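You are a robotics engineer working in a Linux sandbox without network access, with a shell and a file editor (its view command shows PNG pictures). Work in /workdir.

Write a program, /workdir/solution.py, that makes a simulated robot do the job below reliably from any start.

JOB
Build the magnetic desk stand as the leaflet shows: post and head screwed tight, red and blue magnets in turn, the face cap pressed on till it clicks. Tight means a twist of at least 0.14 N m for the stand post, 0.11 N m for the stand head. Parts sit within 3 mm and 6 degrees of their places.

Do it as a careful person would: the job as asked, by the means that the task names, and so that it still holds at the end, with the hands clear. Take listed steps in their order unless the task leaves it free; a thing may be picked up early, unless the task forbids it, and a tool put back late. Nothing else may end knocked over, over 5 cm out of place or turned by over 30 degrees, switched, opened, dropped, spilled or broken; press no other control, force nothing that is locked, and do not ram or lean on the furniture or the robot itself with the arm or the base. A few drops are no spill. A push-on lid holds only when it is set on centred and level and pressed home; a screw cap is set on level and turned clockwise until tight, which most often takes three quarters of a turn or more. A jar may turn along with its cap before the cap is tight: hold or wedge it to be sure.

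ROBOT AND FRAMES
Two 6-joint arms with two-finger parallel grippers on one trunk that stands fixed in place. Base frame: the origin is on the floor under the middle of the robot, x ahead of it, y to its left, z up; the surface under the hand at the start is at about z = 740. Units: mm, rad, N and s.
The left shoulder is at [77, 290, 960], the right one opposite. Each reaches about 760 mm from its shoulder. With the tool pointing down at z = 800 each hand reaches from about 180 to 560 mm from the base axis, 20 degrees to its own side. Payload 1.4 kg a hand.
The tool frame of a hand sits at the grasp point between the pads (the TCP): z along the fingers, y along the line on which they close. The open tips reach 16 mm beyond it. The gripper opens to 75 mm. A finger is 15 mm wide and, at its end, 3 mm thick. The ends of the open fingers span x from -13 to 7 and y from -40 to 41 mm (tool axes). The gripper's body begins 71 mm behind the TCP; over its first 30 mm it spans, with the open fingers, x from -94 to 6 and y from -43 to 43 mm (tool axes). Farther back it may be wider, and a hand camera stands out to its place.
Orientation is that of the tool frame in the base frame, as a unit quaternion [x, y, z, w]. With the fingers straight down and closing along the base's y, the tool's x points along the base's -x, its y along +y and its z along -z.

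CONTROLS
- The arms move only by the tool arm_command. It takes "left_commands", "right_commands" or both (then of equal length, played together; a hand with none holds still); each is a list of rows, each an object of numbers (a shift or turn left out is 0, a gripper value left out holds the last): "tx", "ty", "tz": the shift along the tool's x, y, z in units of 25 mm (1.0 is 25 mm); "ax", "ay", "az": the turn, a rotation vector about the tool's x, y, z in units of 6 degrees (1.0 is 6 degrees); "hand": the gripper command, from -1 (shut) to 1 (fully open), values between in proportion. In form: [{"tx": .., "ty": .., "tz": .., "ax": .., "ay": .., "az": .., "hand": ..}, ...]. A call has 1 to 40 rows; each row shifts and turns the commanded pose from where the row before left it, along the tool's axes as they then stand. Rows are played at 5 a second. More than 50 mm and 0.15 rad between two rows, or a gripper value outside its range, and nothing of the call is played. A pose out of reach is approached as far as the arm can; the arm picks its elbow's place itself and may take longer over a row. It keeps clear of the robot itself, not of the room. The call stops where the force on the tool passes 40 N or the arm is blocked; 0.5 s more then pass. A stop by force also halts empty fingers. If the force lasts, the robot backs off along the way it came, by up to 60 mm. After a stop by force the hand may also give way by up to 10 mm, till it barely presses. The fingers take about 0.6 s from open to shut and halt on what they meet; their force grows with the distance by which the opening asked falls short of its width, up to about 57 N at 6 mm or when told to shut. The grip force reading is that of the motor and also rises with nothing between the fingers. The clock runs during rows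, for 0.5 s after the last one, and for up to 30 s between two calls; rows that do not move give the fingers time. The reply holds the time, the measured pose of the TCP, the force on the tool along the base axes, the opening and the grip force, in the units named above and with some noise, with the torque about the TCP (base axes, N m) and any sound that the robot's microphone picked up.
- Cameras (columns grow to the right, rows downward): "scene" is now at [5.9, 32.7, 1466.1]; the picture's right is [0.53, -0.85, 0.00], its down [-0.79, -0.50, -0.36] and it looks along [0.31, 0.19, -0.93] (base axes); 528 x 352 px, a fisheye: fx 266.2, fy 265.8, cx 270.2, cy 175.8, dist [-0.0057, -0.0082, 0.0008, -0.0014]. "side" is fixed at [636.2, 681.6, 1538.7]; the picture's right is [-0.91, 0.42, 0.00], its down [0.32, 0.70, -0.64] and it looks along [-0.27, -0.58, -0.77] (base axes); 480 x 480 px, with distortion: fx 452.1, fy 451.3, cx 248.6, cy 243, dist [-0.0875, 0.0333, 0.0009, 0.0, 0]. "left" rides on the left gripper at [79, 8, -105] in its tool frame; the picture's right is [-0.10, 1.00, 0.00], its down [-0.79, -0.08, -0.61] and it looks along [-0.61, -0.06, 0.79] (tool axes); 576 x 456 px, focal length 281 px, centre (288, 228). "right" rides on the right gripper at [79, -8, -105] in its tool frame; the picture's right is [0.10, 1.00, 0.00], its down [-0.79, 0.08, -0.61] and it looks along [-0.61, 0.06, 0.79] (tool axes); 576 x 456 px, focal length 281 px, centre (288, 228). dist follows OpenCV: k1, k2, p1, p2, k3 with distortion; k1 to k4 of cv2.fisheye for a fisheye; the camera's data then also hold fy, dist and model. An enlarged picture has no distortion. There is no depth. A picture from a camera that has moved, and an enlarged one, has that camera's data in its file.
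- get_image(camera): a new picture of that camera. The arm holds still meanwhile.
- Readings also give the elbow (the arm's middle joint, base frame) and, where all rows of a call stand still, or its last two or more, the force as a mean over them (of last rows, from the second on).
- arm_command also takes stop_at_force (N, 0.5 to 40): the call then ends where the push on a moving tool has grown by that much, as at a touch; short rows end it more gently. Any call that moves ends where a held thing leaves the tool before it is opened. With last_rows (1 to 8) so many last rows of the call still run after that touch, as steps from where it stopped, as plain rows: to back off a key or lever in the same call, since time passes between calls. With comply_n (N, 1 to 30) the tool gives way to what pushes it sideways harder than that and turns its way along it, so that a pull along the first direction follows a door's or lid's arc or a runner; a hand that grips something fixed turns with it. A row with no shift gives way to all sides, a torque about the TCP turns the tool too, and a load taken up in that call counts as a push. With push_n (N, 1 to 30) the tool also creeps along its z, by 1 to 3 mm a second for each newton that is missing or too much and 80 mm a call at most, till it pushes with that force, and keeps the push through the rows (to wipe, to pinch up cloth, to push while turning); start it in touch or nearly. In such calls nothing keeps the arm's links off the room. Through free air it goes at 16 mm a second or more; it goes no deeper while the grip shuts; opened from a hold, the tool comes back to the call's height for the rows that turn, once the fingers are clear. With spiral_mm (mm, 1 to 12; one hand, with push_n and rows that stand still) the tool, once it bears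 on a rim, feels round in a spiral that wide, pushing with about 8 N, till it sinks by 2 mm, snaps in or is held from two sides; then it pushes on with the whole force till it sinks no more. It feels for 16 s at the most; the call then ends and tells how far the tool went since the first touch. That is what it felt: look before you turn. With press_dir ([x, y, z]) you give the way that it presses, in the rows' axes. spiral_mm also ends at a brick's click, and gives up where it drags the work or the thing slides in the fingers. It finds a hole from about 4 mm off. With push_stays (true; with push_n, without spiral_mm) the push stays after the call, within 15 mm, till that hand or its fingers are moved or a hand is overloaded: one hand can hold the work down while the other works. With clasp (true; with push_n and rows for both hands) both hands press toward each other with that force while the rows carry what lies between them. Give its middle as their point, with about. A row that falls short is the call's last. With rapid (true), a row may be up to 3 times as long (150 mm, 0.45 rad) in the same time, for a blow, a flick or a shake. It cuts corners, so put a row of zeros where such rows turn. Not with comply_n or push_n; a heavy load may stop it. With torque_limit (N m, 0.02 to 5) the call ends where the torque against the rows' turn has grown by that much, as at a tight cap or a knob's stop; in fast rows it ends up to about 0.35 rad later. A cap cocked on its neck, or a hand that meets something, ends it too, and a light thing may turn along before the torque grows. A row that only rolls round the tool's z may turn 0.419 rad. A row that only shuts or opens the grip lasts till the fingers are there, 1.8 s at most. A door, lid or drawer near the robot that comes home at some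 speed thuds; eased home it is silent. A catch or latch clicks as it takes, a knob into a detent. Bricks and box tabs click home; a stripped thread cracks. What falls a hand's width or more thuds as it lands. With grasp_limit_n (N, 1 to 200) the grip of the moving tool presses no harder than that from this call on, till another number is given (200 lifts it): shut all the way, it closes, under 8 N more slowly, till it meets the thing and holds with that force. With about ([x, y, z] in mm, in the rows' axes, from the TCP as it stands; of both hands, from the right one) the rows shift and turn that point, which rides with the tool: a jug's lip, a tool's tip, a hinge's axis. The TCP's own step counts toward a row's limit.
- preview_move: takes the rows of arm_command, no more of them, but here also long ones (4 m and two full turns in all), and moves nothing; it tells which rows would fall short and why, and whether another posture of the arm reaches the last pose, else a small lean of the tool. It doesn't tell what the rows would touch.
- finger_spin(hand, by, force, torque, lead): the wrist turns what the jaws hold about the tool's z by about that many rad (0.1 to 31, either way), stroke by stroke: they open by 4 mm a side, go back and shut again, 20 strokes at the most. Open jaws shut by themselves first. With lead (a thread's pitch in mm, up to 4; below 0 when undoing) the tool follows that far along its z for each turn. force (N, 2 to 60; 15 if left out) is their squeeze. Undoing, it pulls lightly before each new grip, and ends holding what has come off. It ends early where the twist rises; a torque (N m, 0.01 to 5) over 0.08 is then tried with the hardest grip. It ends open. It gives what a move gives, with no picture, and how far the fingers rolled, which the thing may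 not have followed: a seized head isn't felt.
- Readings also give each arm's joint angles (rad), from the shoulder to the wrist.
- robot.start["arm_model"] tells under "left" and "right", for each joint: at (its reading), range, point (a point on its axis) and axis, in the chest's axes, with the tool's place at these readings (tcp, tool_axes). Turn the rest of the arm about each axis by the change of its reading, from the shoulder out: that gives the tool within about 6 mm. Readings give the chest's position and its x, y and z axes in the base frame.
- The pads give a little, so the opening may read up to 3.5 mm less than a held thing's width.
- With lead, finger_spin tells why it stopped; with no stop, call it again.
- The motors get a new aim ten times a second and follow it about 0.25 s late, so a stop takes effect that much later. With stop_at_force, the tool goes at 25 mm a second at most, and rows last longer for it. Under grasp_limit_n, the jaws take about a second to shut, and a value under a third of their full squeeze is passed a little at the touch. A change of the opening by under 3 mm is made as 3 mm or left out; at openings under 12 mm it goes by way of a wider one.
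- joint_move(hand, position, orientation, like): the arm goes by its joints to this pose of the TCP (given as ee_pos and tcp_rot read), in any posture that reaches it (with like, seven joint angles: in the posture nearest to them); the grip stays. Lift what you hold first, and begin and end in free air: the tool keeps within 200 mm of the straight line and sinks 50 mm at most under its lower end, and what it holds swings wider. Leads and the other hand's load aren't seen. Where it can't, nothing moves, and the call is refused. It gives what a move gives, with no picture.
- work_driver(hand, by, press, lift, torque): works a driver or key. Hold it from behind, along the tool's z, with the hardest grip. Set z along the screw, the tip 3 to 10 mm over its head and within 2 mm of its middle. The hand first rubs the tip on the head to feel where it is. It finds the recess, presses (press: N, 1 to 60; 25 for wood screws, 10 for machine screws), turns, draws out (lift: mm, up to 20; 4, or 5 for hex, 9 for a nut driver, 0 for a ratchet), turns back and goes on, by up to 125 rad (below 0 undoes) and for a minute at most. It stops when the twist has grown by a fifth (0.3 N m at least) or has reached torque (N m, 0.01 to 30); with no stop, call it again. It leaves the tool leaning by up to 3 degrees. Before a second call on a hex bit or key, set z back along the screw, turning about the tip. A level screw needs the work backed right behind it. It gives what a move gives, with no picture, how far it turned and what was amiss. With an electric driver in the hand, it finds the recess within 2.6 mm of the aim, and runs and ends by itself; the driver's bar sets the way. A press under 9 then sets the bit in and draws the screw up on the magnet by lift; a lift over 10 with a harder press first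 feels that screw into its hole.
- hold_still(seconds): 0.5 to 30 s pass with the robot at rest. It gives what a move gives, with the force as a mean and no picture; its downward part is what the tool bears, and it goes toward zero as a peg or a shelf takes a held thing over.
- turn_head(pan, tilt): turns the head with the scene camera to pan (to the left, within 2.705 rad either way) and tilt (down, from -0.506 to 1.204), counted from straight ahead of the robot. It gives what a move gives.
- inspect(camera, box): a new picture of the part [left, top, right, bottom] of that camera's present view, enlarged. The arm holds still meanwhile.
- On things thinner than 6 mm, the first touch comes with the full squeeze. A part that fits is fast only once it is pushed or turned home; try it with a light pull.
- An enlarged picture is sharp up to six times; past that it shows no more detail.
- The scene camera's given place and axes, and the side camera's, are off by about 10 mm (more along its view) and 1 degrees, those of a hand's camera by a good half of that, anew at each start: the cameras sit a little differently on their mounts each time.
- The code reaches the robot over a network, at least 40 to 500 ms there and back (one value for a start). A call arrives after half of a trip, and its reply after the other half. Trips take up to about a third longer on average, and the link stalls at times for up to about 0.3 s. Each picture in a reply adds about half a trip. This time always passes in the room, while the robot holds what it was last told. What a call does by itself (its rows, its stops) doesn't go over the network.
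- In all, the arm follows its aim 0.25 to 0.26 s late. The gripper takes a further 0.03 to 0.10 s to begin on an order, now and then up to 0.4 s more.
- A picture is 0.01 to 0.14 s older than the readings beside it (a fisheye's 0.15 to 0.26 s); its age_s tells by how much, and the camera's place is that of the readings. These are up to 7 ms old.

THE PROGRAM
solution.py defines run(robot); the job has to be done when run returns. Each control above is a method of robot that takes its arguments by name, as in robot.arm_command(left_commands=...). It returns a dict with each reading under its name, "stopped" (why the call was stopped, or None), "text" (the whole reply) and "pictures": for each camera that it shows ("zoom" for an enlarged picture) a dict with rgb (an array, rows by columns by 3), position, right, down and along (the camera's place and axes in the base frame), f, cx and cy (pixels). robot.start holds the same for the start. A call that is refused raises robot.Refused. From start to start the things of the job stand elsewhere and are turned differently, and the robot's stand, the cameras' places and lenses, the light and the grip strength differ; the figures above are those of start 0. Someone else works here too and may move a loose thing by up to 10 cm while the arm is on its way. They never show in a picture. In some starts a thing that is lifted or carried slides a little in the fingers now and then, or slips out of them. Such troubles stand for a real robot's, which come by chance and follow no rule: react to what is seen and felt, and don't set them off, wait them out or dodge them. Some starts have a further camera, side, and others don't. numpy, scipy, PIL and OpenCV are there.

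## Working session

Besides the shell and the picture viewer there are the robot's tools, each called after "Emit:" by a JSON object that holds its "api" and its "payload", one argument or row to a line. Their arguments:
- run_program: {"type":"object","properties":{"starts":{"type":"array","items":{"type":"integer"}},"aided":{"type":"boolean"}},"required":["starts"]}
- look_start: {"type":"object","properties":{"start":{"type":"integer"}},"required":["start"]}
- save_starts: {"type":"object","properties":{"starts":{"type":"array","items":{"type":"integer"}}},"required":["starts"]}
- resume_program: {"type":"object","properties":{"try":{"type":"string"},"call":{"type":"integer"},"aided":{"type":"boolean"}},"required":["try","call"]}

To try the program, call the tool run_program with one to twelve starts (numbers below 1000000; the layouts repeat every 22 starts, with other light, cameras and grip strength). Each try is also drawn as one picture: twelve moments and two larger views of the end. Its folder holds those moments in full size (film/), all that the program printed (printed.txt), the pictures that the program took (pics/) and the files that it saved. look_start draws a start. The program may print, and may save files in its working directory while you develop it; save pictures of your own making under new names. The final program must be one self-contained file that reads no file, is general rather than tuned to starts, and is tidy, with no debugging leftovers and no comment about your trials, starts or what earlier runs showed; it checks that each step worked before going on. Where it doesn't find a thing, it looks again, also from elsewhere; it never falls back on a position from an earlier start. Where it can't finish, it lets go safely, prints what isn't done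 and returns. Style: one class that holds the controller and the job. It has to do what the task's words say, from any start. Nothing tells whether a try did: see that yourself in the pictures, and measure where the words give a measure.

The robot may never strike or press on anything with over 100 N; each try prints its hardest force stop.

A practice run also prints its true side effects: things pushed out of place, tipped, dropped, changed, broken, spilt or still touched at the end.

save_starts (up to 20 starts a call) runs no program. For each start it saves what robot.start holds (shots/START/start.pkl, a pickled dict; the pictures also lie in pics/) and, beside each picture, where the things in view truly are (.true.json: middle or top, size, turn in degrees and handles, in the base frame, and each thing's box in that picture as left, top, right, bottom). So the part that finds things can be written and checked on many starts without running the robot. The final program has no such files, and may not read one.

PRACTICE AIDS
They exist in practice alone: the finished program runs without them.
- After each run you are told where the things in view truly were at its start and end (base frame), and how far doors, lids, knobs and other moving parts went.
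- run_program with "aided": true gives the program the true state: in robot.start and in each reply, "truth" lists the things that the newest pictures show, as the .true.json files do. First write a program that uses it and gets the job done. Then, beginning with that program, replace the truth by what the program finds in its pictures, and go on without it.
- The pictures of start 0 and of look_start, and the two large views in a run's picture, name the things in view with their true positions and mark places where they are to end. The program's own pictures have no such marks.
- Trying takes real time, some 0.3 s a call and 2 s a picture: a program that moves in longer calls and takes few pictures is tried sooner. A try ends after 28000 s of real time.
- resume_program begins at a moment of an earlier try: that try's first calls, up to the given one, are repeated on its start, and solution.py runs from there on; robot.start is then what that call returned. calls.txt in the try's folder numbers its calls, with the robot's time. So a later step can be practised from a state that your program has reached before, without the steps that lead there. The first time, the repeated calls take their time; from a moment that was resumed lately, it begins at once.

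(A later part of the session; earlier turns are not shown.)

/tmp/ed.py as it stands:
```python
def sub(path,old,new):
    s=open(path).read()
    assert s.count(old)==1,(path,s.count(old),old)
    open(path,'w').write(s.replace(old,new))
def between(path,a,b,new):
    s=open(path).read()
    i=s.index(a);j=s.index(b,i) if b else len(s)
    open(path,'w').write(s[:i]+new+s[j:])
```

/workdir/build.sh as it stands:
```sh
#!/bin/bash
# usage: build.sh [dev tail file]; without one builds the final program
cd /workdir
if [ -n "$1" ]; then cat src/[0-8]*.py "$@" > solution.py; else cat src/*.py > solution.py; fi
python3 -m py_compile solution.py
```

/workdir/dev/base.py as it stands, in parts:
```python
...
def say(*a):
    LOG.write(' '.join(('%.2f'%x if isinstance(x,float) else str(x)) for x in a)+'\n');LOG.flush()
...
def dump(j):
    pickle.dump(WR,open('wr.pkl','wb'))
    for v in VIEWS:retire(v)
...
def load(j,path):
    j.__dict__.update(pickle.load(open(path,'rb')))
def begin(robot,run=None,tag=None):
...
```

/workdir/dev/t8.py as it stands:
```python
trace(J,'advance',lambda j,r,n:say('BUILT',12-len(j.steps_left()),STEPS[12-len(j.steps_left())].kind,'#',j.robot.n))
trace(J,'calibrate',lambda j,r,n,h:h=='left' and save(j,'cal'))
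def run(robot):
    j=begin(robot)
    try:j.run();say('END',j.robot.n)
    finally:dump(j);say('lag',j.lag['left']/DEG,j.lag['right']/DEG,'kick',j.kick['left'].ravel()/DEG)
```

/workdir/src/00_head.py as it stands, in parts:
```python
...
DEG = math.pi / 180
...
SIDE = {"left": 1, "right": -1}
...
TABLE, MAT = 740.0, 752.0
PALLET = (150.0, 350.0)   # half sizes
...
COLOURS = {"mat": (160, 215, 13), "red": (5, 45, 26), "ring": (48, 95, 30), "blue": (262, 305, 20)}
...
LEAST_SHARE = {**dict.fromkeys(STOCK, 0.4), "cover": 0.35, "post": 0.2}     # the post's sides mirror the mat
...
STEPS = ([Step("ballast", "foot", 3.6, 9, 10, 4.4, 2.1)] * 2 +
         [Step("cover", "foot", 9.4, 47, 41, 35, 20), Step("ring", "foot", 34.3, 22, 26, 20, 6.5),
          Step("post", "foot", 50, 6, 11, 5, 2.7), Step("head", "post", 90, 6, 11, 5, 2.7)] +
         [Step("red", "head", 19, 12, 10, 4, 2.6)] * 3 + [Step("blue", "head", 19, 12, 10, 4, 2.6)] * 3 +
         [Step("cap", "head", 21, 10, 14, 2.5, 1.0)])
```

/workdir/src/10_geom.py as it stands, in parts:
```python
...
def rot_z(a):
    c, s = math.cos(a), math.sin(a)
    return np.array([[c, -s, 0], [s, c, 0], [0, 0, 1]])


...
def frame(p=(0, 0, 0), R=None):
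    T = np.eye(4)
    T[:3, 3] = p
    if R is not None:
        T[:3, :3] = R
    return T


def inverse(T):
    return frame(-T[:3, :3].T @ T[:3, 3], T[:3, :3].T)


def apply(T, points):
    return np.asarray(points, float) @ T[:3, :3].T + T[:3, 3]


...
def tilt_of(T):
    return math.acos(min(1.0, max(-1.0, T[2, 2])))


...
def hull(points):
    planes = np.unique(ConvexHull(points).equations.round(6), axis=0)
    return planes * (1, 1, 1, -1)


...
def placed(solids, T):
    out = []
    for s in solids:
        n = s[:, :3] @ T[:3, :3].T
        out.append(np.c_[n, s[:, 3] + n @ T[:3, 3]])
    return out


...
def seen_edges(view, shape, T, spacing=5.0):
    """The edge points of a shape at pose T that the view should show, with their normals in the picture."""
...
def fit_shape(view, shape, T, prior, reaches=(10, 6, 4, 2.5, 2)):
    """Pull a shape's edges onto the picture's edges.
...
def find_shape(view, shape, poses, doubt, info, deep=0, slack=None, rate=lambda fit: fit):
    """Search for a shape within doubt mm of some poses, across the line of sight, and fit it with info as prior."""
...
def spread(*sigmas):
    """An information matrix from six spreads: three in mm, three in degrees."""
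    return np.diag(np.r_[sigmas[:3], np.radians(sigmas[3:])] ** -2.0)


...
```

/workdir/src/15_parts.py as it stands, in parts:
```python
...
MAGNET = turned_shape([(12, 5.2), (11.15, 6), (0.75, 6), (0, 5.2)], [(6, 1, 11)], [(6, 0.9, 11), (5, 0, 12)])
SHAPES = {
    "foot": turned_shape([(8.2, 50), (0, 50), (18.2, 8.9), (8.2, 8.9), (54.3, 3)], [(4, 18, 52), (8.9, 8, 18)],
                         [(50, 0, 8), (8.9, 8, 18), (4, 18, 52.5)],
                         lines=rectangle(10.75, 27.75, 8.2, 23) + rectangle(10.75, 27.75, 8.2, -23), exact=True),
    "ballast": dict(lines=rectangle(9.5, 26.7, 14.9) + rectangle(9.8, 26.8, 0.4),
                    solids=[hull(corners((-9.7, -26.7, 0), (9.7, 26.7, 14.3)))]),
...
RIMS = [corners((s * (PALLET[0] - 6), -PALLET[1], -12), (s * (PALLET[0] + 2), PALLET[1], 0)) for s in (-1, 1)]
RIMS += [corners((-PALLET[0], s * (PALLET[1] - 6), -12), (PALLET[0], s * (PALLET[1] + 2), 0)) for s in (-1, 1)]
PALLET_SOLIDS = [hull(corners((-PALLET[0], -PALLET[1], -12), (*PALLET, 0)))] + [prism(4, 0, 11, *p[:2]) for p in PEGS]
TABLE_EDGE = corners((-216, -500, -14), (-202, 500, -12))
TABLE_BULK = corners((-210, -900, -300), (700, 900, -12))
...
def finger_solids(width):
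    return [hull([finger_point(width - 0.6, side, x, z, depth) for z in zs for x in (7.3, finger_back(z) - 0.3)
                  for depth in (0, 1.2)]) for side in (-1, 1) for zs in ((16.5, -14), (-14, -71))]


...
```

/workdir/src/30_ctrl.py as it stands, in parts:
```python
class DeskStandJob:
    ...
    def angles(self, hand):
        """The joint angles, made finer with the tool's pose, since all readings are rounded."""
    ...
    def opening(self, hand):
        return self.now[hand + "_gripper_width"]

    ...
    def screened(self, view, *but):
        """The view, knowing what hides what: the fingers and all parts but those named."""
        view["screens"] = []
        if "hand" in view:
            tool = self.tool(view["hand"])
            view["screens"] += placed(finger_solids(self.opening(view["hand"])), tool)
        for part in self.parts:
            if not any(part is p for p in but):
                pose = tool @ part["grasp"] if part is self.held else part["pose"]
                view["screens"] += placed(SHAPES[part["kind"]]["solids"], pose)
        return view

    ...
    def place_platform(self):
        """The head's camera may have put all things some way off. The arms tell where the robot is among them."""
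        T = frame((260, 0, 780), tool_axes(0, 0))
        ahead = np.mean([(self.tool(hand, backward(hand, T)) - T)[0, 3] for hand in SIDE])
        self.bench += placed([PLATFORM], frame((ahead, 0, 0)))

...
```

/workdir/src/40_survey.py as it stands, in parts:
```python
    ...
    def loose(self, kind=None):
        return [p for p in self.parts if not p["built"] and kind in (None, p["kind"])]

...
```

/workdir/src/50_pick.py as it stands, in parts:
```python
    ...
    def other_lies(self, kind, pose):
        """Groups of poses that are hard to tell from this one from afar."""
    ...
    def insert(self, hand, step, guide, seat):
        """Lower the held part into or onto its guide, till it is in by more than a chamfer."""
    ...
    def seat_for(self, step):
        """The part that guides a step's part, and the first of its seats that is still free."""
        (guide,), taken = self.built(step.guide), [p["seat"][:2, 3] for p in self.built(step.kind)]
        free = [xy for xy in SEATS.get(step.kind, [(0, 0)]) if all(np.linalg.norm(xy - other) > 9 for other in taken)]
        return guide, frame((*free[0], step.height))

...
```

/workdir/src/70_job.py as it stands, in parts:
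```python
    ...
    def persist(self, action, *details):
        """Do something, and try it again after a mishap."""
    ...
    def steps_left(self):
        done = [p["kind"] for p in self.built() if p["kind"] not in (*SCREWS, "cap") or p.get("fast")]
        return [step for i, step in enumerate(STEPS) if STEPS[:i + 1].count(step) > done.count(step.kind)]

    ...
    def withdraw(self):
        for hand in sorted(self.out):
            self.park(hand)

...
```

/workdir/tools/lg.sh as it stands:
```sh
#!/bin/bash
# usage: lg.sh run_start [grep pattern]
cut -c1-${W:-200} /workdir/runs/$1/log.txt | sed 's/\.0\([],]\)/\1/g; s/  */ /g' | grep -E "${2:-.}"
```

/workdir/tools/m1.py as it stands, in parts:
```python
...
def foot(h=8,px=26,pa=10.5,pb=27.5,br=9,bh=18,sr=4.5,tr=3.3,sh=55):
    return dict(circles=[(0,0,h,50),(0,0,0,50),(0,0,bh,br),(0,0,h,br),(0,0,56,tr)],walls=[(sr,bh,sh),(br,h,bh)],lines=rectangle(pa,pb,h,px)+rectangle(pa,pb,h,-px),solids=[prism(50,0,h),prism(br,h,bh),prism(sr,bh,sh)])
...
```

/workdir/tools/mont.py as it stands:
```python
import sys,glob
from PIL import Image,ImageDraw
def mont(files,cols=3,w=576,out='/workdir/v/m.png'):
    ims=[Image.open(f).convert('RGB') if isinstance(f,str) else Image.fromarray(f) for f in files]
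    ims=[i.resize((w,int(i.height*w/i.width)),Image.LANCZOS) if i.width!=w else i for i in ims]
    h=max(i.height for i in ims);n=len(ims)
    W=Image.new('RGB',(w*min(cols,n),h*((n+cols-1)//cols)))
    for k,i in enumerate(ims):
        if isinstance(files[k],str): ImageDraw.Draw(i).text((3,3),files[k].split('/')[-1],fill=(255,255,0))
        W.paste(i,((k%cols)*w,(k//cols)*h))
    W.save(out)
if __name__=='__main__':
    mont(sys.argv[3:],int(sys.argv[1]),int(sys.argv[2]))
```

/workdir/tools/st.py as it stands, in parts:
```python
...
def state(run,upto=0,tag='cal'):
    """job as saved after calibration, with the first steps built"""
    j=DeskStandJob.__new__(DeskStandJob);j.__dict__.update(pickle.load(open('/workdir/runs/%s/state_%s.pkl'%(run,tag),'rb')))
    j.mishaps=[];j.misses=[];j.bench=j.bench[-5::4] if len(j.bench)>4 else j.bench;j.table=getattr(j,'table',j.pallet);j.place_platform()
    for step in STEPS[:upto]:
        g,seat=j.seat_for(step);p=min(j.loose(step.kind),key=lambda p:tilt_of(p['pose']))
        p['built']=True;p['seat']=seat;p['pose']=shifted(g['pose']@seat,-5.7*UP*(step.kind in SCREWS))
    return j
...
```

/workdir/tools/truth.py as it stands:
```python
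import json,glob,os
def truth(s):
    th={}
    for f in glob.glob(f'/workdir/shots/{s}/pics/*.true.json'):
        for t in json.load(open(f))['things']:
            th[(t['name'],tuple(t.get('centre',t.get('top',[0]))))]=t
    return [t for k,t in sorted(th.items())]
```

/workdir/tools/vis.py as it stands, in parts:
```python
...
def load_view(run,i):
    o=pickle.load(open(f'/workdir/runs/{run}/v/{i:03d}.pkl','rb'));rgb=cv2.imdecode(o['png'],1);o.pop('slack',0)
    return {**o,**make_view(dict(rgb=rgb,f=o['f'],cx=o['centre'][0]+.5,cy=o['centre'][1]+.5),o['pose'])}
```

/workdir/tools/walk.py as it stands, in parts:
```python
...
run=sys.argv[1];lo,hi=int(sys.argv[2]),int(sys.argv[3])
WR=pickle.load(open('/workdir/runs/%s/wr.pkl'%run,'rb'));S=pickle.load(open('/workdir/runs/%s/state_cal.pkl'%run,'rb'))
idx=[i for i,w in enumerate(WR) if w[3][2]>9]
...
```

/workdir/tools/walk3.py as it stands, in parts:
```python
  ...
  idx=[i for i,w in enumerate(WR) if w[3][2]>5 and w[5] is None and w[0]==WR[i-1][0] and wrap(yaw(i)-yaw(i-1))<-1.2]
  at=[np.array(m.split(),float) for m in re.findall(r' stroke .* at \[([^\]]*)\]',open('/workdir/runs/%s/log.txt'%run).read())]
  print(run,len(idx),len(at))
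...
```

```bash
cd /workdir && cat tools/st.py tools/smoke.py; W=220 tools/lg.sh 045_start101 'v13[0-9]|v14[0-5]|TROUBLE|PICK blue|STOCK'; ls runs/045_start101
```

```text
import sys;sys.path.insert(0,'/workdir/tools')
from plan import *
def state(run,upto=0,tag='cal'):
    """job as saved after calibration, with the first steps built"""
    j=DeskStandJob.__new__(DeskStandJob);j.__dict__.update(pickle.load(open('/workdir/runs/%s/state_%s.pkl'%(run,tag),'rb')))
    j.mishaps=[];j.misses=[];j.bench=j.bench[-5::4] if len(j.bench)>4 else j.bench;j.table=getattr(j,'table',j.pallet);j.place_platform()
    for step in STEPS[:upto]:
        g,seat=j.seat_for(step);p=min(j.loose(step.kind),key=lambda p:tilt_of(p['pose']))
        p['built']=True;p['seat']=seat;p['pose']=shifted(g['pose']@seat,-5.7*UP*(step.kind in SCREWS))
    return j
def why(j,h,T,w,solids):
    a=j.solve(h,T)
    bad=np.where((a<JOINT_LOW+.12)|(a>JOINT_HIGH-.12))[0]
    if len(bad):return 'j%d'%bad[0]
    if body_room(h,a,w)<=0:return 'B'
    if not j.within_reach(h,a,.12,w):return 'b'
    c=j.awkwardness(h,T,w,solids)
    return 'X' if c==math.inf else '%d'%c
"""runs start-up (park + two surveys) of solution.py against recorded pictures"""
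import pickle,json,glob,cv2,numpy as np,runpy
S=runpy.run_path('/workdir/solution.py')
P=sorted(glob.glob('/workdir/runs/043_start100/pics/0[01][0-9]_*.json'))[4:8]
def pic(f):
    d=json.load(open(f));d['rgb']=cv2.imread(f[:-4]+'png')[...,::-1].copy();return d
class R:
    Refused=KeyError;start={**pickle.load(open('/workdir/shots/12/start.pkl','rb')),'stopped':None,'text':''};k=0
    def __getattr__(s,n):return lambda **k:s.start
    def get_image(s,camera):s.k=0;return {'pictures':{'scene':pic(P[0])}}
    def inspect(s,**k):s.k+=1;return {'pictures':{'zoom':pic(P[s.k])}}
j=S['DeskStandJob'](R())
for _ in range(2):
    j.survey();print(j.pallet[:2,3],[(p['kind'],*p['pose'][:2,3].round().astype(int).tolist()) for p in j.parts])
j.place_platform();j.held=j.loose('blue')[0];print(j.room_to_open('left'))
STOCK v1 foot(519,93) cover(519,402) head(379,-102) cap(579,-215) ballast(382,226) ballast(447,227) post(552,228) ring(401,357) red(603,-66) red(616,-37) red(441,-173) blue(646,23) blue(476,-65) blue(381,-174) # 10
STOCK v11 cover(519,402) head(379,-102) cap(579,-215) ballast(447,227) ballast(382,226) post(552,228) ring(400,357) red(603,-66) red(616,-37) red(441,-173) blue(646,23) blue(476,-65) blue(381,-174) # 41
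STOCK v23 cover(519,402) head(379,-102) cap(579,-215) ballast(447,227) ballast(382,226) post(552,228) ring(400,357) red(603,-66) red(616,-37) red(441,-173) blue(646,23) blue(476,-65) blue(381,-174) # 80
TROUBLE the blue is not where it was v117 red 0.22
STOCK v119 cap(579,-215) blue(646,23) blue(550,-88) blue(381,-174) # 735
PICK blue left cost 20.98 pitch 25 lean 0 at [ 381. -175. 752.] calls 19 open 10.80 grasp [ 7.15 0. 23.39] # 757
PICK blue left cost 31.60 pitch 35 lean 0 at [550. -89. 752.] calls 19 open 10.80 grasp [ 6.59 -0. 21.53] # 795
 watch v130 red 0.80 stand 0.69 head 0.79 guide [-0.01 0.07 -0.39] held [ 0.02 -0.17 3.12 1.01 0.77 -0.27] grasp [ 5.06 -0.12 20.88]
 watch v131 red 0.82 stand 0.65 head 0.80 guide [ 0.03 -0.13 -0.73] held [ 0.08 -0.02 2.22 0.87 2.26 -0.35] grasp [ 5.04 -0.14 20.91]
SITS True blue v132 stand 0.59 head 0.80 red 0.75 [-0.31 0.01 0.24 0.03 -0.07 0.01] foot [515.02 85.46] -1.56 []
 see v133 red 0.56 [647.69 22. 739.9 ] tilt 0.11
 see v134 red 0.46 [665.1 30.91 742.62] tilt 7.88
TROUBLE the fingers did not close on the blue v134 red 0.46
STOCK v136 cap(579,-215) blue(647,26) # 853
 see v137 red 0.58 [663.67 30.03 740.34] tilt 13.51
TROUBLE the blue is not where it was v138 red 0.00
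STOCK v140 cap(579,-215) blue(647,26) # 871
 see v141 red 0.56 [649.52 27.78 739.93] tilt 0.10
 see v142 red 0.48 [648.01 27.03 739.69] tilt 0.09
PICK blue left cost 25.86 pitch 45 lean 0 at [647. 26. 740.] calls 11 open 10.60 grasp [10.78 0. 22.05] # 885
 see v144 red 0.83 red 0.45 [460.41 252.08 751.81] tilt 0.06
 see v145 red 0.82 [459.89 252.33 751.73] tilt 0.02
PICK blue left cost 24.87 pitch 25 lean 0 at [459. 251. 752.] calls 12 open 10.60 grasp [ 7.26 -0. 23.43] # 910
calls.txt
film
film.png
log.txt
pics
printed.txt
solution.py
state_cal.pkl
v
wr.pkl
Run 041 (66,67,68,71,72,78,80,81): 78 failed (camera tucked under the platform's lip, retries pushed up 58 N); 72: face grip of lying magnet gave degenerate grasp -> arm pressed on mat 42 N
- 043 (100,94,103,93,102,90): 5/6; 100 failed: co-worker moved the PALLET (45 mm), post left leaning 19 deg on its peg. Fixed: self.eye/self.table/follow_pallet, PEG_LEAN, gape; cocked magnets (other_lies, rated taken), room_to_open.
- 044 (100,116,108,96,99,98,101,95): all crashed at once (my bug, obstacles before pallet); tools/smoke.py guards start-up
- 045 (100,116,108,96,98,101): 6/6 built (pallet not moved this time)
```

```bash
cd /workdir && cat tools/plan.py tools/vis.py | head -80; cat > /tmp/t1.py <<'EOF'
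import sys;sys.path.insert(0,'/workdir/tools')
from st import *
j=state('045_start101',0)
print(j.pallet[:3,3])
old=frame((647,25,740))
for n,doubt in ((133,14),(134,4),(137,14),(138,4),(141,14),(142,4)):
    for screen in (0,1):
        view=load_view('045_start101',n)
        scr=next(iter(view['fits'].values()))[4]
        view['screens']=list(scr)+(placed(PALLET_SOLIDS[:1],j.pallet) if screen else [])
        kind='blue';shape=MAGNET
        fits, rate = [], functools.partial(rated, view, kind, taken=[])
        for wide, deep in ((doubt, 0), (doubt + 8, MAT - TABLE)):
            prior = spread(wide, wide, 4 + deep, 5, 5, 10)
            fits += [find_shape(view, shape, poses, wide, prior, deep, rate=rate)
                     for poses in [[old]] + (j.other_lies(kind, old) if doubt > 10 else [])]
            seen, info, share = max(fits, key=lambda fit: fit[2] + 0.05 * (fit is fits[0] and kind in COLOURS))
            if share > LEAST_SHARE[kind] + 0.12:
                break
        print(n,screen,len(fits),seen[:3,3].round(1),round(tilt_of(seen)/DEG),round(share,2),len(seen_edges(view,shape,seen)[0]),[round(f[2],2) for f in fits])
EOF
OMP_NUM_THREADS=1 python3 /tmp/t1.py
```

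```text
import sys,time;sys.path.insert(0,'/workdir/tools')
from vis import *
exec(compile(''.join(open(f).read() for f in sorted(glob.glob('/workdir/src/[3-8]*.py'))),'ctrl','exec'))
KIND={'stand foot':'foot','ballast weight':'ballast','foot cover':'cover','trim ring':'ring','stand post':'post','stand head':'head','red magnet':'red','blue magnet':'blue','face cap':'cap'}
class R:pass
def job(n):
    r=R();r.start=pickle.load(open('shots/%d/start.pkl'%n,'rb'));j=DeskStandJob(r);j.out={'left'}
    for t in truth(n):
        c=np.array(t['centre'])
        if 'pallet' in t['name']:j.pallet=frame((c[0],c[1],MAT))
        if t['name'] in KIND:
            k=KIND[t['name']];yaw=t['yaw']*DEG+(math.pi/2 if k in('ballast','foot') else 0)
            T=frame((c[0],c[1],t['foot_top_z'][0]),rot_z(yaw))
            if 5<t['tilt']<175:T=shifted(resting(k,rot_z(yaw)@rot_y(90*DEG if t['tilt']>80 else 0)),(c[0],c[1],TABLE if k in COLOURS or k=='head' else MAT))
            j.parts.append(dict(kind=k,pose=T,built=k=='foot'))
    j.foot=next(p for p in j.parts if p['kind']=='foot')
    boxes=(((-210,-900,-300),(700,900,-12)),((-150,-350,-12),(150,350,0)))
    j.bench=[PLATFORM]+[hull(apply(j.pallet,corners(*b))) for b in boxes]+[prism(4,MAT,MAT+11,*apply(j.pallet,p)[:2]) for p in PEGS]
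    j.leaflet=apply(j.pallet@frame((215,30,-12)),LEAFLET_BULK);j.bench.append(hull(j.leaflet))
    return j
if __name__=='__main__':
  for n in map(int,sys.argv[1:]):
    j=job(n);out=[];t0=time.time()
    for step in STEPS:
        g,seat=j.seat_for(step)
        ws=[j.plan(p,g['pose']@seat) for p in j.loose(step.kind)]
        if not ws:out.append(step.kind+' MISSING');continue
        w=min(ws,key=lambda w:w.cost);p=w.part
        out.append('%s %s'%(step.kind[:3],'%s%d c%.0f'%(w.hand[0],round(w.pitch/DEG),w.cost) if w.hand else 'INF')+(str((p['pose'][:2,3]-j.foot['pose'][:2,3]).astype(int)) if w.cost>30 else ''))
        if w.hand:j.out={w.hand}
        p['built']=True;p['pose']=g['pose']@seat
        if step.kind in SCREWS:
            p['pose']=shifted(p['pose'],-5.7*UP)
            if step.kind=='head':p['pose']=p['pose']@frame(R=rot_z(n*17*DEG))
            out.append('/'.join('%d:%d'%(round(x[0]/DEG),round((x[1]-x[2])/DEG)) for x in [j.plan_strokes(h,p,SCREWS[step.kind].height)[-3:] for h in SIDE]))
    print(n,j.foot['pose'][:2,3].astype(int),'%.0fs'%(time.time()-t0),' | '.join(out),flush=True)
import sys,pickle,glob,os
sys.path.insert(0,'/workdir/tools')
for f in sorted(glob.glob('/workdir/src/[0-2]*.py')): exec(compile(open(f).read(),f,'exec'))
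from mont import mont
from truth import truth
np.set_printoptions(precision=2,suppress=True,linewidth=200)
def campose(c): 
    U,_,V=np.linalg.svd(np.array([c['right'],c['down'],c['along']]).T);return frame(c['position'],U@V)
def draw(view,items,scale=1,crop=None):
    im=cv2.resize(view['rgb'],None,fx=scale,fy=scale,interpolation=cv2.INTER_CUBIC).copy()
    for (shape,T),col in zip(items,[(255,0,255),(255,255,0),(0,255,255),(255,128,0)]*5):
        _,px,_=seen_edges(view,shape,T,7)
        for p in px: cv2.circle(im,tuple(np.round(((p+.5)*scale-.5)*16).astype(int)),10,col,-1,cv2.LINE_AA,4)
    return im
def load_views(run,idx):
    V=pickle.load(open(glob.glob(f'/workdir/runs/{run}*/views.pkl')[0],'rb'));out=[]
    for i in idx:
        o=V[i];v=make_view(dict(rgb=o['rgb'],f=o['f'],cx=o['centre'][0]+.5,cy=o['centre'][1]+.5),o['pose']);out.append({**o,**v})
    return out
def last_fit(v,kind):
    f=[f for f in v['fits'].values() if f[0]==kind][-1];v['screens']=f[4];return f[1]

def load_view(run,i):
    o=pickle.load(open(f'/workdir/runs/{run}/v/{i:03d}.pkl','rb'));rgb=cv2.imdecode(o['png'],1);o.pop('slack',0)
    return {**o,**make_view(dict(rgb=rgb,f=o['f'],cx=o['centre'][0]+.5,cy=o['centre'][1]+.5),o['pose'])}
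[479.01  92.87 752.  ]
133 0 2 [648.7  22.  739.6] 1 0.56 198 [np.float64(0.56), np.float64(0.56)]
133 1 2 [648.6  22.  739.6] 1 0.9 119 [np.float64(0.9), np.float64(0.9)]
134 0 2 [662.1  30.3 744.5] 8 0.45 228 [np.float64(0.38), np.float64(0.45)]
134 1 1 [648.3  21.1 740.5] 2 0.66 162 [np.float64(0.66)]
137 0 4 [663.9  28.7 739.8] 14 0.57 187 [np.float64(0.51), np.float64(0.51), np.float64(0.57), np.float64(0.34)]
137 1 2 [650.3  27.9 739.8] 1 0.83 117 [np.float64(0.83), np.float64(0.83)]
138 0 2 [647.  25. 740.] 0 0.0 0 [np.float64(0.0), np.float64(0.0)]
138 1 2 [647.  25. 740.] 0 0.0 0 [np.float64(0.0), np.float64(0.0)]
141 0 2 [650.2  27.8 739.8] 1 0.56 197 [np.float64(0.56), np.float64(0.56)]
141 1 2 [650.2  27.8 739.8] 1 0.87 122 [np.float64(0.87), np.float64(0.87)]
142 0 2 [648.6  27.1 739.6] 0 0.48 293 [np.float64(0.48), np.float64(0.31)]
142 1 1 [648.5  27.1 739.6] 0 0.81 164 [np.float64(0.81)]
```

```bash
cd /workdir && cat > /tmp/e.py <<'EOF'
import sys;sys.path.insert(0,'/workdir/tools')
from ed import sub
sub('/workdir/src/15_parts.py','''PALLET_SOLIDS =''','''RIM_SOLIDS = [hull(rim * (0.98, 0.99, 1)) for rim in RIMS]
PALLET_SOLIDS =''')
sub('/workdir/src/30_ctrl.py','''the fingers and all parts but those named."""''','''the fingers, the pallet's rim and all parts but those named."""''')
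sub('/workdir/src/30_ctrl.py','''placed(finger_solids(self.opening(view["hand"])), tool)
''','''placed(finger_solids(self.opening(view["hand"])), tool) + placed(RIM_SOLIDS, self.pallet)
''')
EOF
python3 /tmp/e.py; sed -i 's/placed(PALLET_SOLIDS\[:1\],j.pallet)/placed(RIM_SOLIDS,j.pallet)/' /tmp/t1.py; OMP_NUM_THREADS=1 python3 /tmp/t1.py; awk 'length>120' src/*.py
cat > /tmp/t2.py <<'EOF'
# effect of the rim screens on all recorded fits near the rim
import sys;sys.path.insert(0,'/workdir/tools')
from st import *
import re
for run in sorted(os.listdir('/workdir/runs')):
    if run[:3] not in ('039','041','043','045'):continue
    try:j=pickle.load(open('/workdir/runs/%s/state_cal.pkl'%run,'rb'))
    except Exception:continue
    for l in open('/workdir/runs/%s/log.txt'%run):
        m=re.match(r' see v(\d+)',l)
        if not m:continue
        p=np.array(l.split('[')[1].split(']')[0].split(),float)
        q=apply(inverse(j['pallet']),p)
        if (np.abs(q[:2])<np.subtract(PALLET,40)).all():continue
        try:v=load_view(run,int(m[1]))
        except Exception:continue
        f=max(v['fits'].values(),key=lambda f:f[2])
        if f[0] not in SHAPES:continue
        out=[]
        for s in (0,1):
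            v['screens']=list(f[4])+(placed(RIM_SOLIDS,j['pallet']) if s else [])
            out.append((len(seen_edges(v,SHAPES[f[0]],f[1])[0]),fit_shape(v,SHAPES[f[0]],f[1],(f[1],spread(4,4,4,5,5,10)),(5,3,2))))
        if out[0][0]!=out[1][0]:print(run,m[1],f[0],q.round(),out[0][0],out[1][0],'%.2f %.2f'%(out[0][1][2],out[1][1][2]),(out[1][1][0]-out[0][1][0])[:3,3].round(1))
EOF
OMP_NUM_THREADS=1 python3 /tmp/t2.py
```

```text
[479.01  92.87 752.  ]
133 0 2 [648.7  22.  739.6] 1 0.56 198 [np.float64(0.56), np.float64(0.56)]
133 1 2 [648.6  22.  739.6] 1 0.9 120 [np.float64(0.9), np.float64(0.9)]
134 0 2 [662.1  30.3 744.5] 8 0.45 228 [np.float64(0.38), np.float64(0.45)]
134 1 1 [648.3  21.1 740.5] 2 0.65 164 [np.float64(0.65)]
137 0 4 [663.9  28.7 739.8] 14 0.57 187 [np.float64(0.51), np.float64(0.51), np.float64(0.57), np.float64(0.34)]
137 1 2 [650.3  27.9 739.8] 1 0.82 119 [np.float64(0.82), np.float64(0.82)]
138 0 2 [647.  25. 740.] 0 0.0 0 [np.float64(0.0), np.float64(0.0)]
138 1 2 [647.  25. 740.] 0 0.0 0 [np.float64(0.0), np.float64(0.0)]
141 0 2 [650.2  27.8 739.8] 1 0.56 197 [np.float64(0.56), np.float64(0.56)]
141 1 2 [650.2  27.8 739.8] 1 0.86 123 [np.float64(0.86), np.float64(0.86)]
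142 0 2 [648.6  27.1 739.6] 0 0.48 293 [np.float64(0.48), np.float64(0.31)]
142 1 1 [648.5  27.1 739.6] 0 0.81 166 [np.float64(0.81)]
039_start40 125 red [-146. -148.   -0.] 191 170 0.36 0.52 [-0.   0.2  0.3]
039_start40 126 red [-148. -148.   -0.] 265 234 0.70 0.71 [0. 0. 0.]
039_start41 106 red [-146.  -98.   -0.] 199 177 0.71 0.72 [ 0.  -0.1 -0.1]
039_start41 107 red [-146.  -98.   -0.] 264 234 0.66 0.68 [ 0.  -0.1 -0.1]
039_start41 130 red [-137.  -17.   -0.] 205 197 0.63 0.63 [ 0. -0. -0.]
039_start41 131 red [-137.  -17.   -0.] 270 259 0.62 0.61 [ 0. -0. -0.]
039_start42 157 cap [ 111. -313.   -0.] 322 318 0.75 0.75 [-0.  0.  0.]
039_start48 100 red [-140.  -51.   -0.] 198 170 0.82 0.83 [-0.  0.  0.]
039_start48 101 red [-139.  -51.   -0.] 279 243 0.79 0.79 [-0.  0.  0.]
039_start48 114 red [145.  19.  -0.] 199 171 0.75 0.74 [-0.  0.  0.]
039_start48 115 red [145.  19.  -0.] 270 228 0.71 0.74 [-0.   0.1  0. ]
039_start53 131 red [-141. -151.   -0.] 185 161 0.49 0.46 [ 0.1 -0.2 -0.2]
039_start53 132 red [-142. -152.   -0.] 272 259 0.77 0.81 [ 0. -0. -0.]
041_start66 120 red [-142. -156.   -0.] 194 184 0.82 0.86 [ 0. -0. -0.]
041_start66 121 red [-142. -156.   -0.] 275 258 0.79 0.83 [ 0. -0. -0.]
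041_start68 126 red [-142.   45.   -0.] 200 159 0.09 0.09 [ 0.1 -0.  -0.1]
041_start68 127 red [-143.   46.   -0.] 243 196 0.67 0.70 [ 0.  0. -0.]
041_start71 136 red [ 143. -177.   -0.] 253 248 0.86 0.87 [-0. -0.  0.]
041_start78 34 cover [ 95. 342.  -0.] 291 288 0.42 0.42 [-0. -0.  0.]
041_start78 35 cover [ 94. 342.  -0.] 311 308 0.47 0.47 [-0. -0.  0.]
041_start78 116 red [-135. -181.   -0.] 205 199 0.32 0.32 [ 0.  0. -0.]
041_start80 153 cap [ 125. -314.   -0.] 320 314 0.71 0.71 [ 0.  0. -0.]
041_start81 126 red [147. -24.   4.] 177 170 0.44 0.45 [-0.2 -0.2  0.3]
043_start102 129 red [ 152. -221.   -0.] 221 204 0.77 0.77 [ 0.  0. -0.]
043_start102 174 cap [ 125. -317.   -0.] 320 311 0.64 0.65 [ 0.1  0.  -0.1]
043_start103 39 cover [ 22. 326.  -0.] 281 279 0.68 0.68 [ 0. -0. -0.]
043_start90 135 red [-142.   45.   -0.] 201 167 0.22 0.24 [ 0.   0.1 -0.3]
043_start90 136 red [-142.   46.   -0.] 264 220 0.72 0.72 [-0.  -0.3  0.2]
043_start93 136 red [ 142. -175.   -0.] 279 275 0.81 0.82 [-0. -0.  0.]
045_start100 34 cover [ 93. 344.  -0.] 293 290 0.54 0.54 [-0. -0.  0.]
045_start100 35 cover [ 93. 344.  -0.] 315 312 0.56 0.56 [-0.  0.  0.]
045_start101 105 red [ 138. -139.   -0.] 200 199 0.37 0.36 [-0.1 -0.1  0.1]
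045_start101 106 red [ 137. -138.   -0.] 261 260 0.31 0.31 [-0. -0.  0.]
045_start101 133 red [168. -73. -12.] 198 121 0.56 0.90 [-0.1 -0.   0. ]
045_start101 134 red [185. -64.  -9.] 226 190 0.46 0.42 [ 0.8 -0.2 -0.1]
045_start101 137 red [184. -65. -12.] 185 125 0.58 0.69 [ 1.3  0.2 -0.3]
045_start101 141 red [170. -67. -12.] 195 122 0.56 0.86 [-0. -0.  0.]
045_start101 142 red [168. -68. -12.] 292 165 0.48 0.81 [ 0.  0. -0.]
045_start108 146 red [ 139. -119.   -0.] 199 196 0.81 0.81 [-0. -0.  0.]
045_start108 159 cap [ 111. -314.   -0.] 323 316 0.78 0.80 [-0.1  0.   0. ]
045_start116 166 cap [ 169. -298.   -6.] 298 279 0.68 0.68 [-0.1 -0.   0. ]
045_start116 178 cap [ 168. -296.   -5.] 285 196 0.69 0.69 [-0.   0.  -0.3]
045_start116 190 cap [-128. -101.   -0.] 324 318 0.70 0.70 [-0.  0.  0.]
045_start116 191 cap [-128. -101.   -0.] 334 328 0.63 0.62 [ 0. -0. -0.]
045_start96 140 cap [ 163. -314.   -4.] 324 320 0.78 0.79 [ 0. -0. -0.]
045_start96 141 cap [ 163. -314.   -4.] 333 331 0.71 0.71 [ 0. -0. -0.]
045_start98 130 red [ 153. -256.   -2.] 215 181 0.70 0.73 [ 0.2  0.  -0.2]
045_start98 131 red [ 152. -254.   -1.] 267 221 0.68 0.71 [ 0.1  0.  -0.1]
045_start98 137 red [-135.  -35.   -0.] 191 188 0.83 0.84 [ 0. -0. -0.]
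045_start98 138 red [-135.  -35.   -0.] 235 228 0.80 0.81 [ 0.  0. -0.]
```

```bash
cd /workdir && sed -i 's/hull(rim \* (0.98, 0.99, 1)) for/hull(rim * (0.98, 0.99, 1) - UP) for/' src/15_parts.py && OMP_NUM_THREADS=1 python3 /tmp/t1.py | awk '$2==1'; grep -n '' runs/043_start100/log.txt | sed -n '1,40p' | cut -c1-190; sed -n '134,148p' runs/043_start100/calls.txt | cut -c1-160
```

```text
133 1 2 [648.6  22.  739.6] 1 0.87 124 [np.float64(0.87), np.float64(0.87)]
134 1 1 [648.3  21.1 740.5] 2 0.63 170 [np.float64(0.63)]
137 1 2 [650.3  27.9 739.8] 1 0.8 123 [np.float64(0.8), np.float64(0.8)]
138 1 2 [647.  25. 740.] 0 0.0 0 [np.float64(0.0), np.float64(0.0)]
141 1 2 [650.2  27.8 739.8] 1 0.84 127 [np.float64(0.84), np.float64(0.84)]
142 1 1 [648.5  27.1 739.6] 0 0.79 172 [np.float64(0.79)]
1:STOCK v1 foot(547,-6) cover(602,338) head(546,-195) cap(669,-271)t16 ballast(477,128) ballast(412,128) post(583,128) ring(433,259) red(450,-240) red(465,-272) red(371,-184) blue(405,-272) 
2:STOCK v11 cover(602,338) head(546,-195) cap(669,-271)t15 ballast(477,128) ballast(412,128) post(583,128) ring(433,259) red(465,-272) red(450,-240) red(371,-184) blue(405,-272) blue(401,-23
3:CAL right 7 res [1.1  1.13 0.94 0.18 0.23 0.34] off [-0.04  0.02  0.69 -0.07 -1.62 -2.31] lens [  76.61   -4.48 -102.1 ]
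4:STOCK v21 cover(602,338) head(546,-195) cap(669,-271)t16 ballast(477,128) ballast(412,128) post(406,-317)t89 ring(433,259) red(465,-272) red(450,-240) red(371,-185) blue(401,-235) blue(405
5:CAL left 7 res [2.52 1.74 1.15 0.08 0.09 0.19] off [ 0.47 -1.2   2.26 -5.95 -2.72 -1.02] lens [ 79.56  13.58 -95.94]
6:STATE cal call 74
7: see v22 ballast 0.80 ballast 0.67 [415.11 128.19 751.23] tilt 0.11
8: see v23 ballast 0.77 [415.31 128.67 751.28] tilt 0.10
9:PICK ballast right cost 16.63 pitch 30 lean 0 at [412. 129. 752.] calls 9 open 53.20 grasp [ 7.86  0.   23.17] # 86
10:   steer miss [-0.4   1.37 -1.94  1.57  0.42 -0.34] at [ 0.58  1.03  0.84  0.81 -0.23  0.57] # 88
11: watch v24 ballast 0.84 stand 0.57 foot 0.57 guide [-0.03  0.    0.54] held [-3.19 -2.42 16.41  0.08  0.83  0.12] grasp [ 6.53 -0.   22.93]
12: watch v25 ballast 0.76 stand 0.62 foot 0.62 guide [-0.08  0.    1.3 ] held [ 3.09  0.39  4.34  0.45 -0.3   0.11] grasp [ 5.12  0.02 25.42]
13: watch v26 ballast 0.85 stand 0.60 foot 0.60 guide [-0.04  0.01  0.11] held [0.17 0.06 2.64 0.42 0.43 0.28] grasp [ 5.15  0.02 25.43]
14:  wiggle 1 ballast sank 4.7 of 1.6 [-1.9, -2.0, 3.5]
15: watch v27 ballast 0.82 stand 0.62 foot 0.62 guide [-0.07  0.   -0.4 ] held [ 1.02 -0.73 -1.41  0.13  0.09 -0.18] grasp [ 5.07  0.01 25.4 ]
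16: release ballast z 3.3 [-2.4, -1.6, 2.8]
17:SITS True ballast v28 stand 0.65 foot 0.65 ballast 0.90 [ 0.63  0.69 -1.38 -0.04  1.39  0.2 ] foot [548.03  -7.5 ] 0.04 []
18:BUILT 0 ballast # 109
19: see v29 ballast 0.84 [475.98 131.85 751.34] tilt 0.12
20: see v30 ballast 0.82 [476.4  132.06 751.47] tilt 0.02
21:PICK ballast left cost 12.76 pitch 25 lean 0 at [478. 128. 752.] calls 7 open 53.20 grasp [ 5.92 -0.   23.07] # 121
22: watch v31 ballast 0.77 stand 0.71 foot 0.66 guide [-0.09  0.02  1.05] held [ 4.31 -0.58 16.64 -0.26  1.04  0.26] grasp [ 5.51  0.05 23.21]
23: watch v32 ballast 0.91 stand 0.73 foot 0.70 guide [-0.08  0.02  1.21] held [ 0.41 -0.08  5.59  0.69  1.32 -0.01] grasp [ 5.18  0.05 23.38]
24: watch v33 ballast 0.93 stand 0.74 foot 0.73 guide [-0.05  0.02  0.58] held [-0.99  0.98  0.22  0.99  1.89 -0.05] grasp [ 5.28  0.06 23.43]
25: release ballast z 4.5 [-2.1, 2.5, 0.9]
26:SITS True ballast v34 stand 0.75 foot 0.71 ballast 0.82 [ 0.69 -0.74 -1.33  0.13 -0.33 -0.13] foot [545.29  -7.  ] 0.11 []
27:BUILT 1 ballast # 138
28:TROUBLE the cover is not where it was v35 cover 0.12
29:STOCK v37 cover(602,337) head(546,-195) cap(672,-286)t16 post(580,126)t89 ring(433,258) red(450,-240) red(464,-273) red(371,-185) blue(401,-235) blue(404,-272) blue(330,-32)t90 # 153
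30:TROUBLE the cover is not where it was v38 cover 0.14
31:STOCK v40 cover(602,336) head(546,-195) cap(672,-286)t16 post(580,126)t89 ring(433,258) red(450,-240) red(465,-273) red(371,-185) blue(404,-272) blue(401,-235) blue(330,-32)t90 # 167
32:TROUBLE the cover is not where it was v41 cover 0.13
33:STOCK v43 cover(603,337) head(546,-195) cap(672,-286)t16 post(580,126)t89 ring(433,258) red(450,-240) red(464,-273) red(371,-185) blue(404,-272) blue(401,-235) blue(330,-32)t90 # 181
34:TROUBLE the cover is not where it was v44 cover 0.14
35:STOCK v46 cover(601,338) head(546,-195) cap(672,-286)t16 post(580,126)t89 ring(433,258) red(450,-240) red(464,-273) red(371,-185) blue(404,-272) blue(401,-235) blue(330,-32)t90 # 195
36:TROUBLE the cover is not where it was v47 cover 0.13
37:STOCK v49 cover(602,338) head(546,-195) cap(672,-286)t16 post(580,126)t89 ring(433,258) red(450,-240) red(464,-273) red(371,-185) blue(401,-235) blue(404,-272) blue(330,-33)t90 # 209
38:TROUBLE the cover is not where it was v50 cover 0.14
39:STOCK v52 cover(602,337) head(546,-195) cap(672,-286)t16 post(580,126)t89 ring(433,258) red(450,-240) red(464,-273) red(371,-185) blue(404,-272) blue(401,-235) blue(330,-32)t90 # 223
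40:TROUBLE the cover is not where it was v53 cover 0.13
134 249.8 s arm_command
135 250.8 s arm_command
136 252.3 s arm_command
137 254.3 s arm_command
138 254.4 s inspect
139 257.1 s arm_command
140 260.1 s arm_command
141 262.0 s arm_command
142 262.1 s inspect
143 263.6 s arm_command
144 265.0 s arm_command
145 267.6 s arm_command
146 270.2 s arm_command
147 273.5 s arm_command
148 274.6 s turn_head
```

```bash
cd /workdir && cat > dev/t10.py <<'EOF'
# resume 043_start100 at call 142 (pallet moved)
def run(robot):
    j=begin(robot,'043_start100','cal')
    W=pickle.load(open('/workdir/runs/043_start100/wr.pkl','rb'))
    n=sum('arm_command' in l for l in open('/workdir/runs/043_start100/calls.txt').readlines()[:142])
    for h in SIDE:
        w=[w for w in W[:n] if w[0]==h][-1];j.aim[h]=w[1];say(h,(w[2]-j.angles(h))/DEG)
    j.out={W[n-1][0]};j.table=j.pallet
    j.eye=pickle.load(open('/workdir/runs/043_start100/v/001.pkl','rb'))['pose']
    j.bench=[hull(apply(j.table,TABLE_BULK)),hull(j.leaflet)];j.place_platform()
    j.foot['pose']=frame((545.3,-7,752),rot_z(.11*DEG))
    for step in STEPS[:2]:
        g,seat=j.seat_for(step);p=j.loose(step.kind)[0];p['built']=True;p['seat']=seat;p['pose']=g['pose']@seat
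    try:
        try:
            while j.steps_left():j.persist(j.advance)
        except Trouble as t:print(t)
        j.withdraw();say('END',j.robot.n)
    finally:dump(j)
EOF
./build.sh && python3 tools/smoke.py && ./build.sh dev/base.py dev/t8.py dev/t10.py; python3 -c "
import pickle;d=pickle.load(open('/workdir/runs/043_start100/state_cal.pkl','rb'));print(d.keys());print(d['pallet'][:3,3]);print(pickle.load(open('/workdir/runs/043_start100/v/001.pkl','rb'))['pose'])"
```

```text
[506.84130859  -6.54385376] [('foot', 548, -7), ('cover', 602, 339), ('head', 546, -195), ('cap', 670, -272), ('ballast', 478, 129), ('ballast', 412, 129), ('post', 583, 128), ('ring', 434, 259), ('red', 450, -241), ('red', 465, -273), ('red', 372, -185), ('blue', 405, -272), ('blue', 401, -235), ('blue', 341, 9)]
[506.92665406  -6.45855454] [('foot', 548, -7), ('cover', 602, 339), ('head', 546, -195), ('cap', 669, -272), ('ballast', 478, 128), ('ballast', 412, 129), ('post', 583, 128), ('ring', 434, 259), ('red', 465, -273), ('red', 450, -241), ('red', 372, -185), ('blue', 405, -272), ('blue', 401, -235), ('blue', 341, 9)]
4
dict_keys(['call', 'aim', 'waypoint', 'rounding', 'lag', 'doubt', 'kick', 'errors', 'sightings', 'lens', 'optics', 'out', 'held', 'parts', 'foot', 'pallet', 'leaflet', 'bench', 'mishaps', 'misses', 'brace', 'clicked'])
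[506.84130859  -6.54385376 752.        ]
[[-1.09087945e-03 -8.45403106e-01  5.34127698e-01  3.96472676e+01]
 [-9.99998988e-01  1.40994731e-03  1.89272141e-04 -1.28957378e+00]
 [-9.13103169e-04 -5.34126951e-01 -8.45403789e-01  1.48960186e+03]
 [ 0.00000000e+00  0.00000000e+00  0.00000000e+00  1.00000000e+00]]
```

Emit:
{"api": "resume_program", "payload": {
  "try": "043_start100",
  "call": 142
}}

```text
start 100: the program ran to its end; ended at 2390 s after 1067 calls; force stops 0; side effects: none; picture: runs/046_start100/film.png
truly, at the start (base frame, mm): ballast weight middle [395.0, 135.0, 759.0], turned -87.0 degrees; ballast weight middle [460.0, 135.0, 759.0], turned -94.0 degrees; foot cover middle [583.0, 346.0, 764.0], turned 68.0 degrees; trim ring middle [415.0, 265.0, 757.0], turned -90.0 degrees; red magnet middle [435.0, -234.0, 758.0], turned 127.0 degrees; blue magnet middle [386.0, -229.0, 758.0], turned 179.0 degrees; red magnet middle [356.0, -179.0, 758.0], turned -164.0 degrees; blue magnet middle [330.0, 15.0, 746.0], turned -90.0 degrees; red magnet middle [450.0, -266.0, 758.0], turned -90.0 degrees; blue magnet middle [390.0, -266.0, 758.0], turned -90.0 degrees; stand post middle [565.0, 135.0, 800.0], turned -90.0 degrees; stand head middle [531.0, -188.0, 763.0], turned -167.0 degrees; face cap middle [656.0, -264.0, 756.0], turned 26.0 degrees; desk stand pallet middle [490.0, 0.0, 751.0], turned -90.0 degrees; stand foot middle [530.0, 0.0, 780.0], turned -90.0 degrees
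truly, at the end (base frame, mm): ballast weight middle [565.0, 27.0, 763.0], turned -105.0 degrees; ballast weight middle [521.0, 40.0, 763.0], turned -105.0 degrees; foot cover middle [543.0, 34.0, 774.0], turned -24.0 degrees; trim ring middle [543.0, 34.0, 792.0], turned -142.0 degrees; red magnet middle [560.0, 30.0, 907.0], turned 141.0 degrees; blue magnet middle [526.0, 38.0, 907.0], turned -133.0 degrees; red magnet middle [539.0, 51.0, 907.0], turned -128.0 degrees; blue magnet middle [556.0, 46.0, 907.0], turned -119.0 degrees; red magnet middle [531.0, 21.0, 907.0], turned -54.0 degrees; blue magnet middle [548.0, 16.0, 907.0], turned -73.0 degrees; stand post middle [543.0, 34.0, 845.0], turned -147.0 degrees; stand head middle [543.0, 34.0, 894.0], turned -164.0 degrees; face cap middle [543.0, 34.0, 909.0], turned 35.0 degrees
```

```bash
cd /workdir; W=200 tools/lg.sh 046_start100 'TROUBLE|STOCK|PICK (post|cover|ring|cap|head)|^left|^right'; cat runs/046_start100/printed.txt | head -5
```

```text
left [ 0.01 0.03 -0.01 -0.02 0. 0. ]
right [ 0.03 0.04 0.01 -0. -0.09 0.01]
TROUBLE the cover is not where it was v0 cover 0.13
STOCK v2 cover(606,384) head(558,-149) cap(685,-240)t15 post(591,173)t18 ring(439,302) red(463,-196) red(478,-228) red(383,-142) blue(418,-229) blue(414,-192) blue(340,9)t90 # 89
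PICK cover left cost 8.97 pitch 25 lean 0 at [606. 384. 752.] calls 18 open 23.50 grasp [ 9.78 0. 30.47] # 110
PICK ring left cost 10.20 pitch 25 lean 0 at [439. 303. 751.] calls 12 open 23.00 grasp [ 4.92 0. 20.25] # 146
PICK post left cost 4.96 pitch 25 lean 0 at [591. 174. 755.] calls 9 open 19.00 grasp [22.51 0. 59.1 ] # 176
PICK head right cost 12.16 pitch 40 lean 0 at [ 558. -150. 752.] calls 8 open 57.50 grasp [13.15 0. 23.1 ] # 477
TROUBLE the arm did not get there: stopped in row 13 (left hand): the held thing left the tool; the commanded pose is now the measured one v111 red 0.76
STOCK v113 cap(688,-239)t14 blue(395,246) # 964
PICK cap right cost 28.38 pitch 50 lean 0 at [ 688. -240. 747.] calls 20 open 57.50 grasp [14.09 -0. 22.65] # 1032
```

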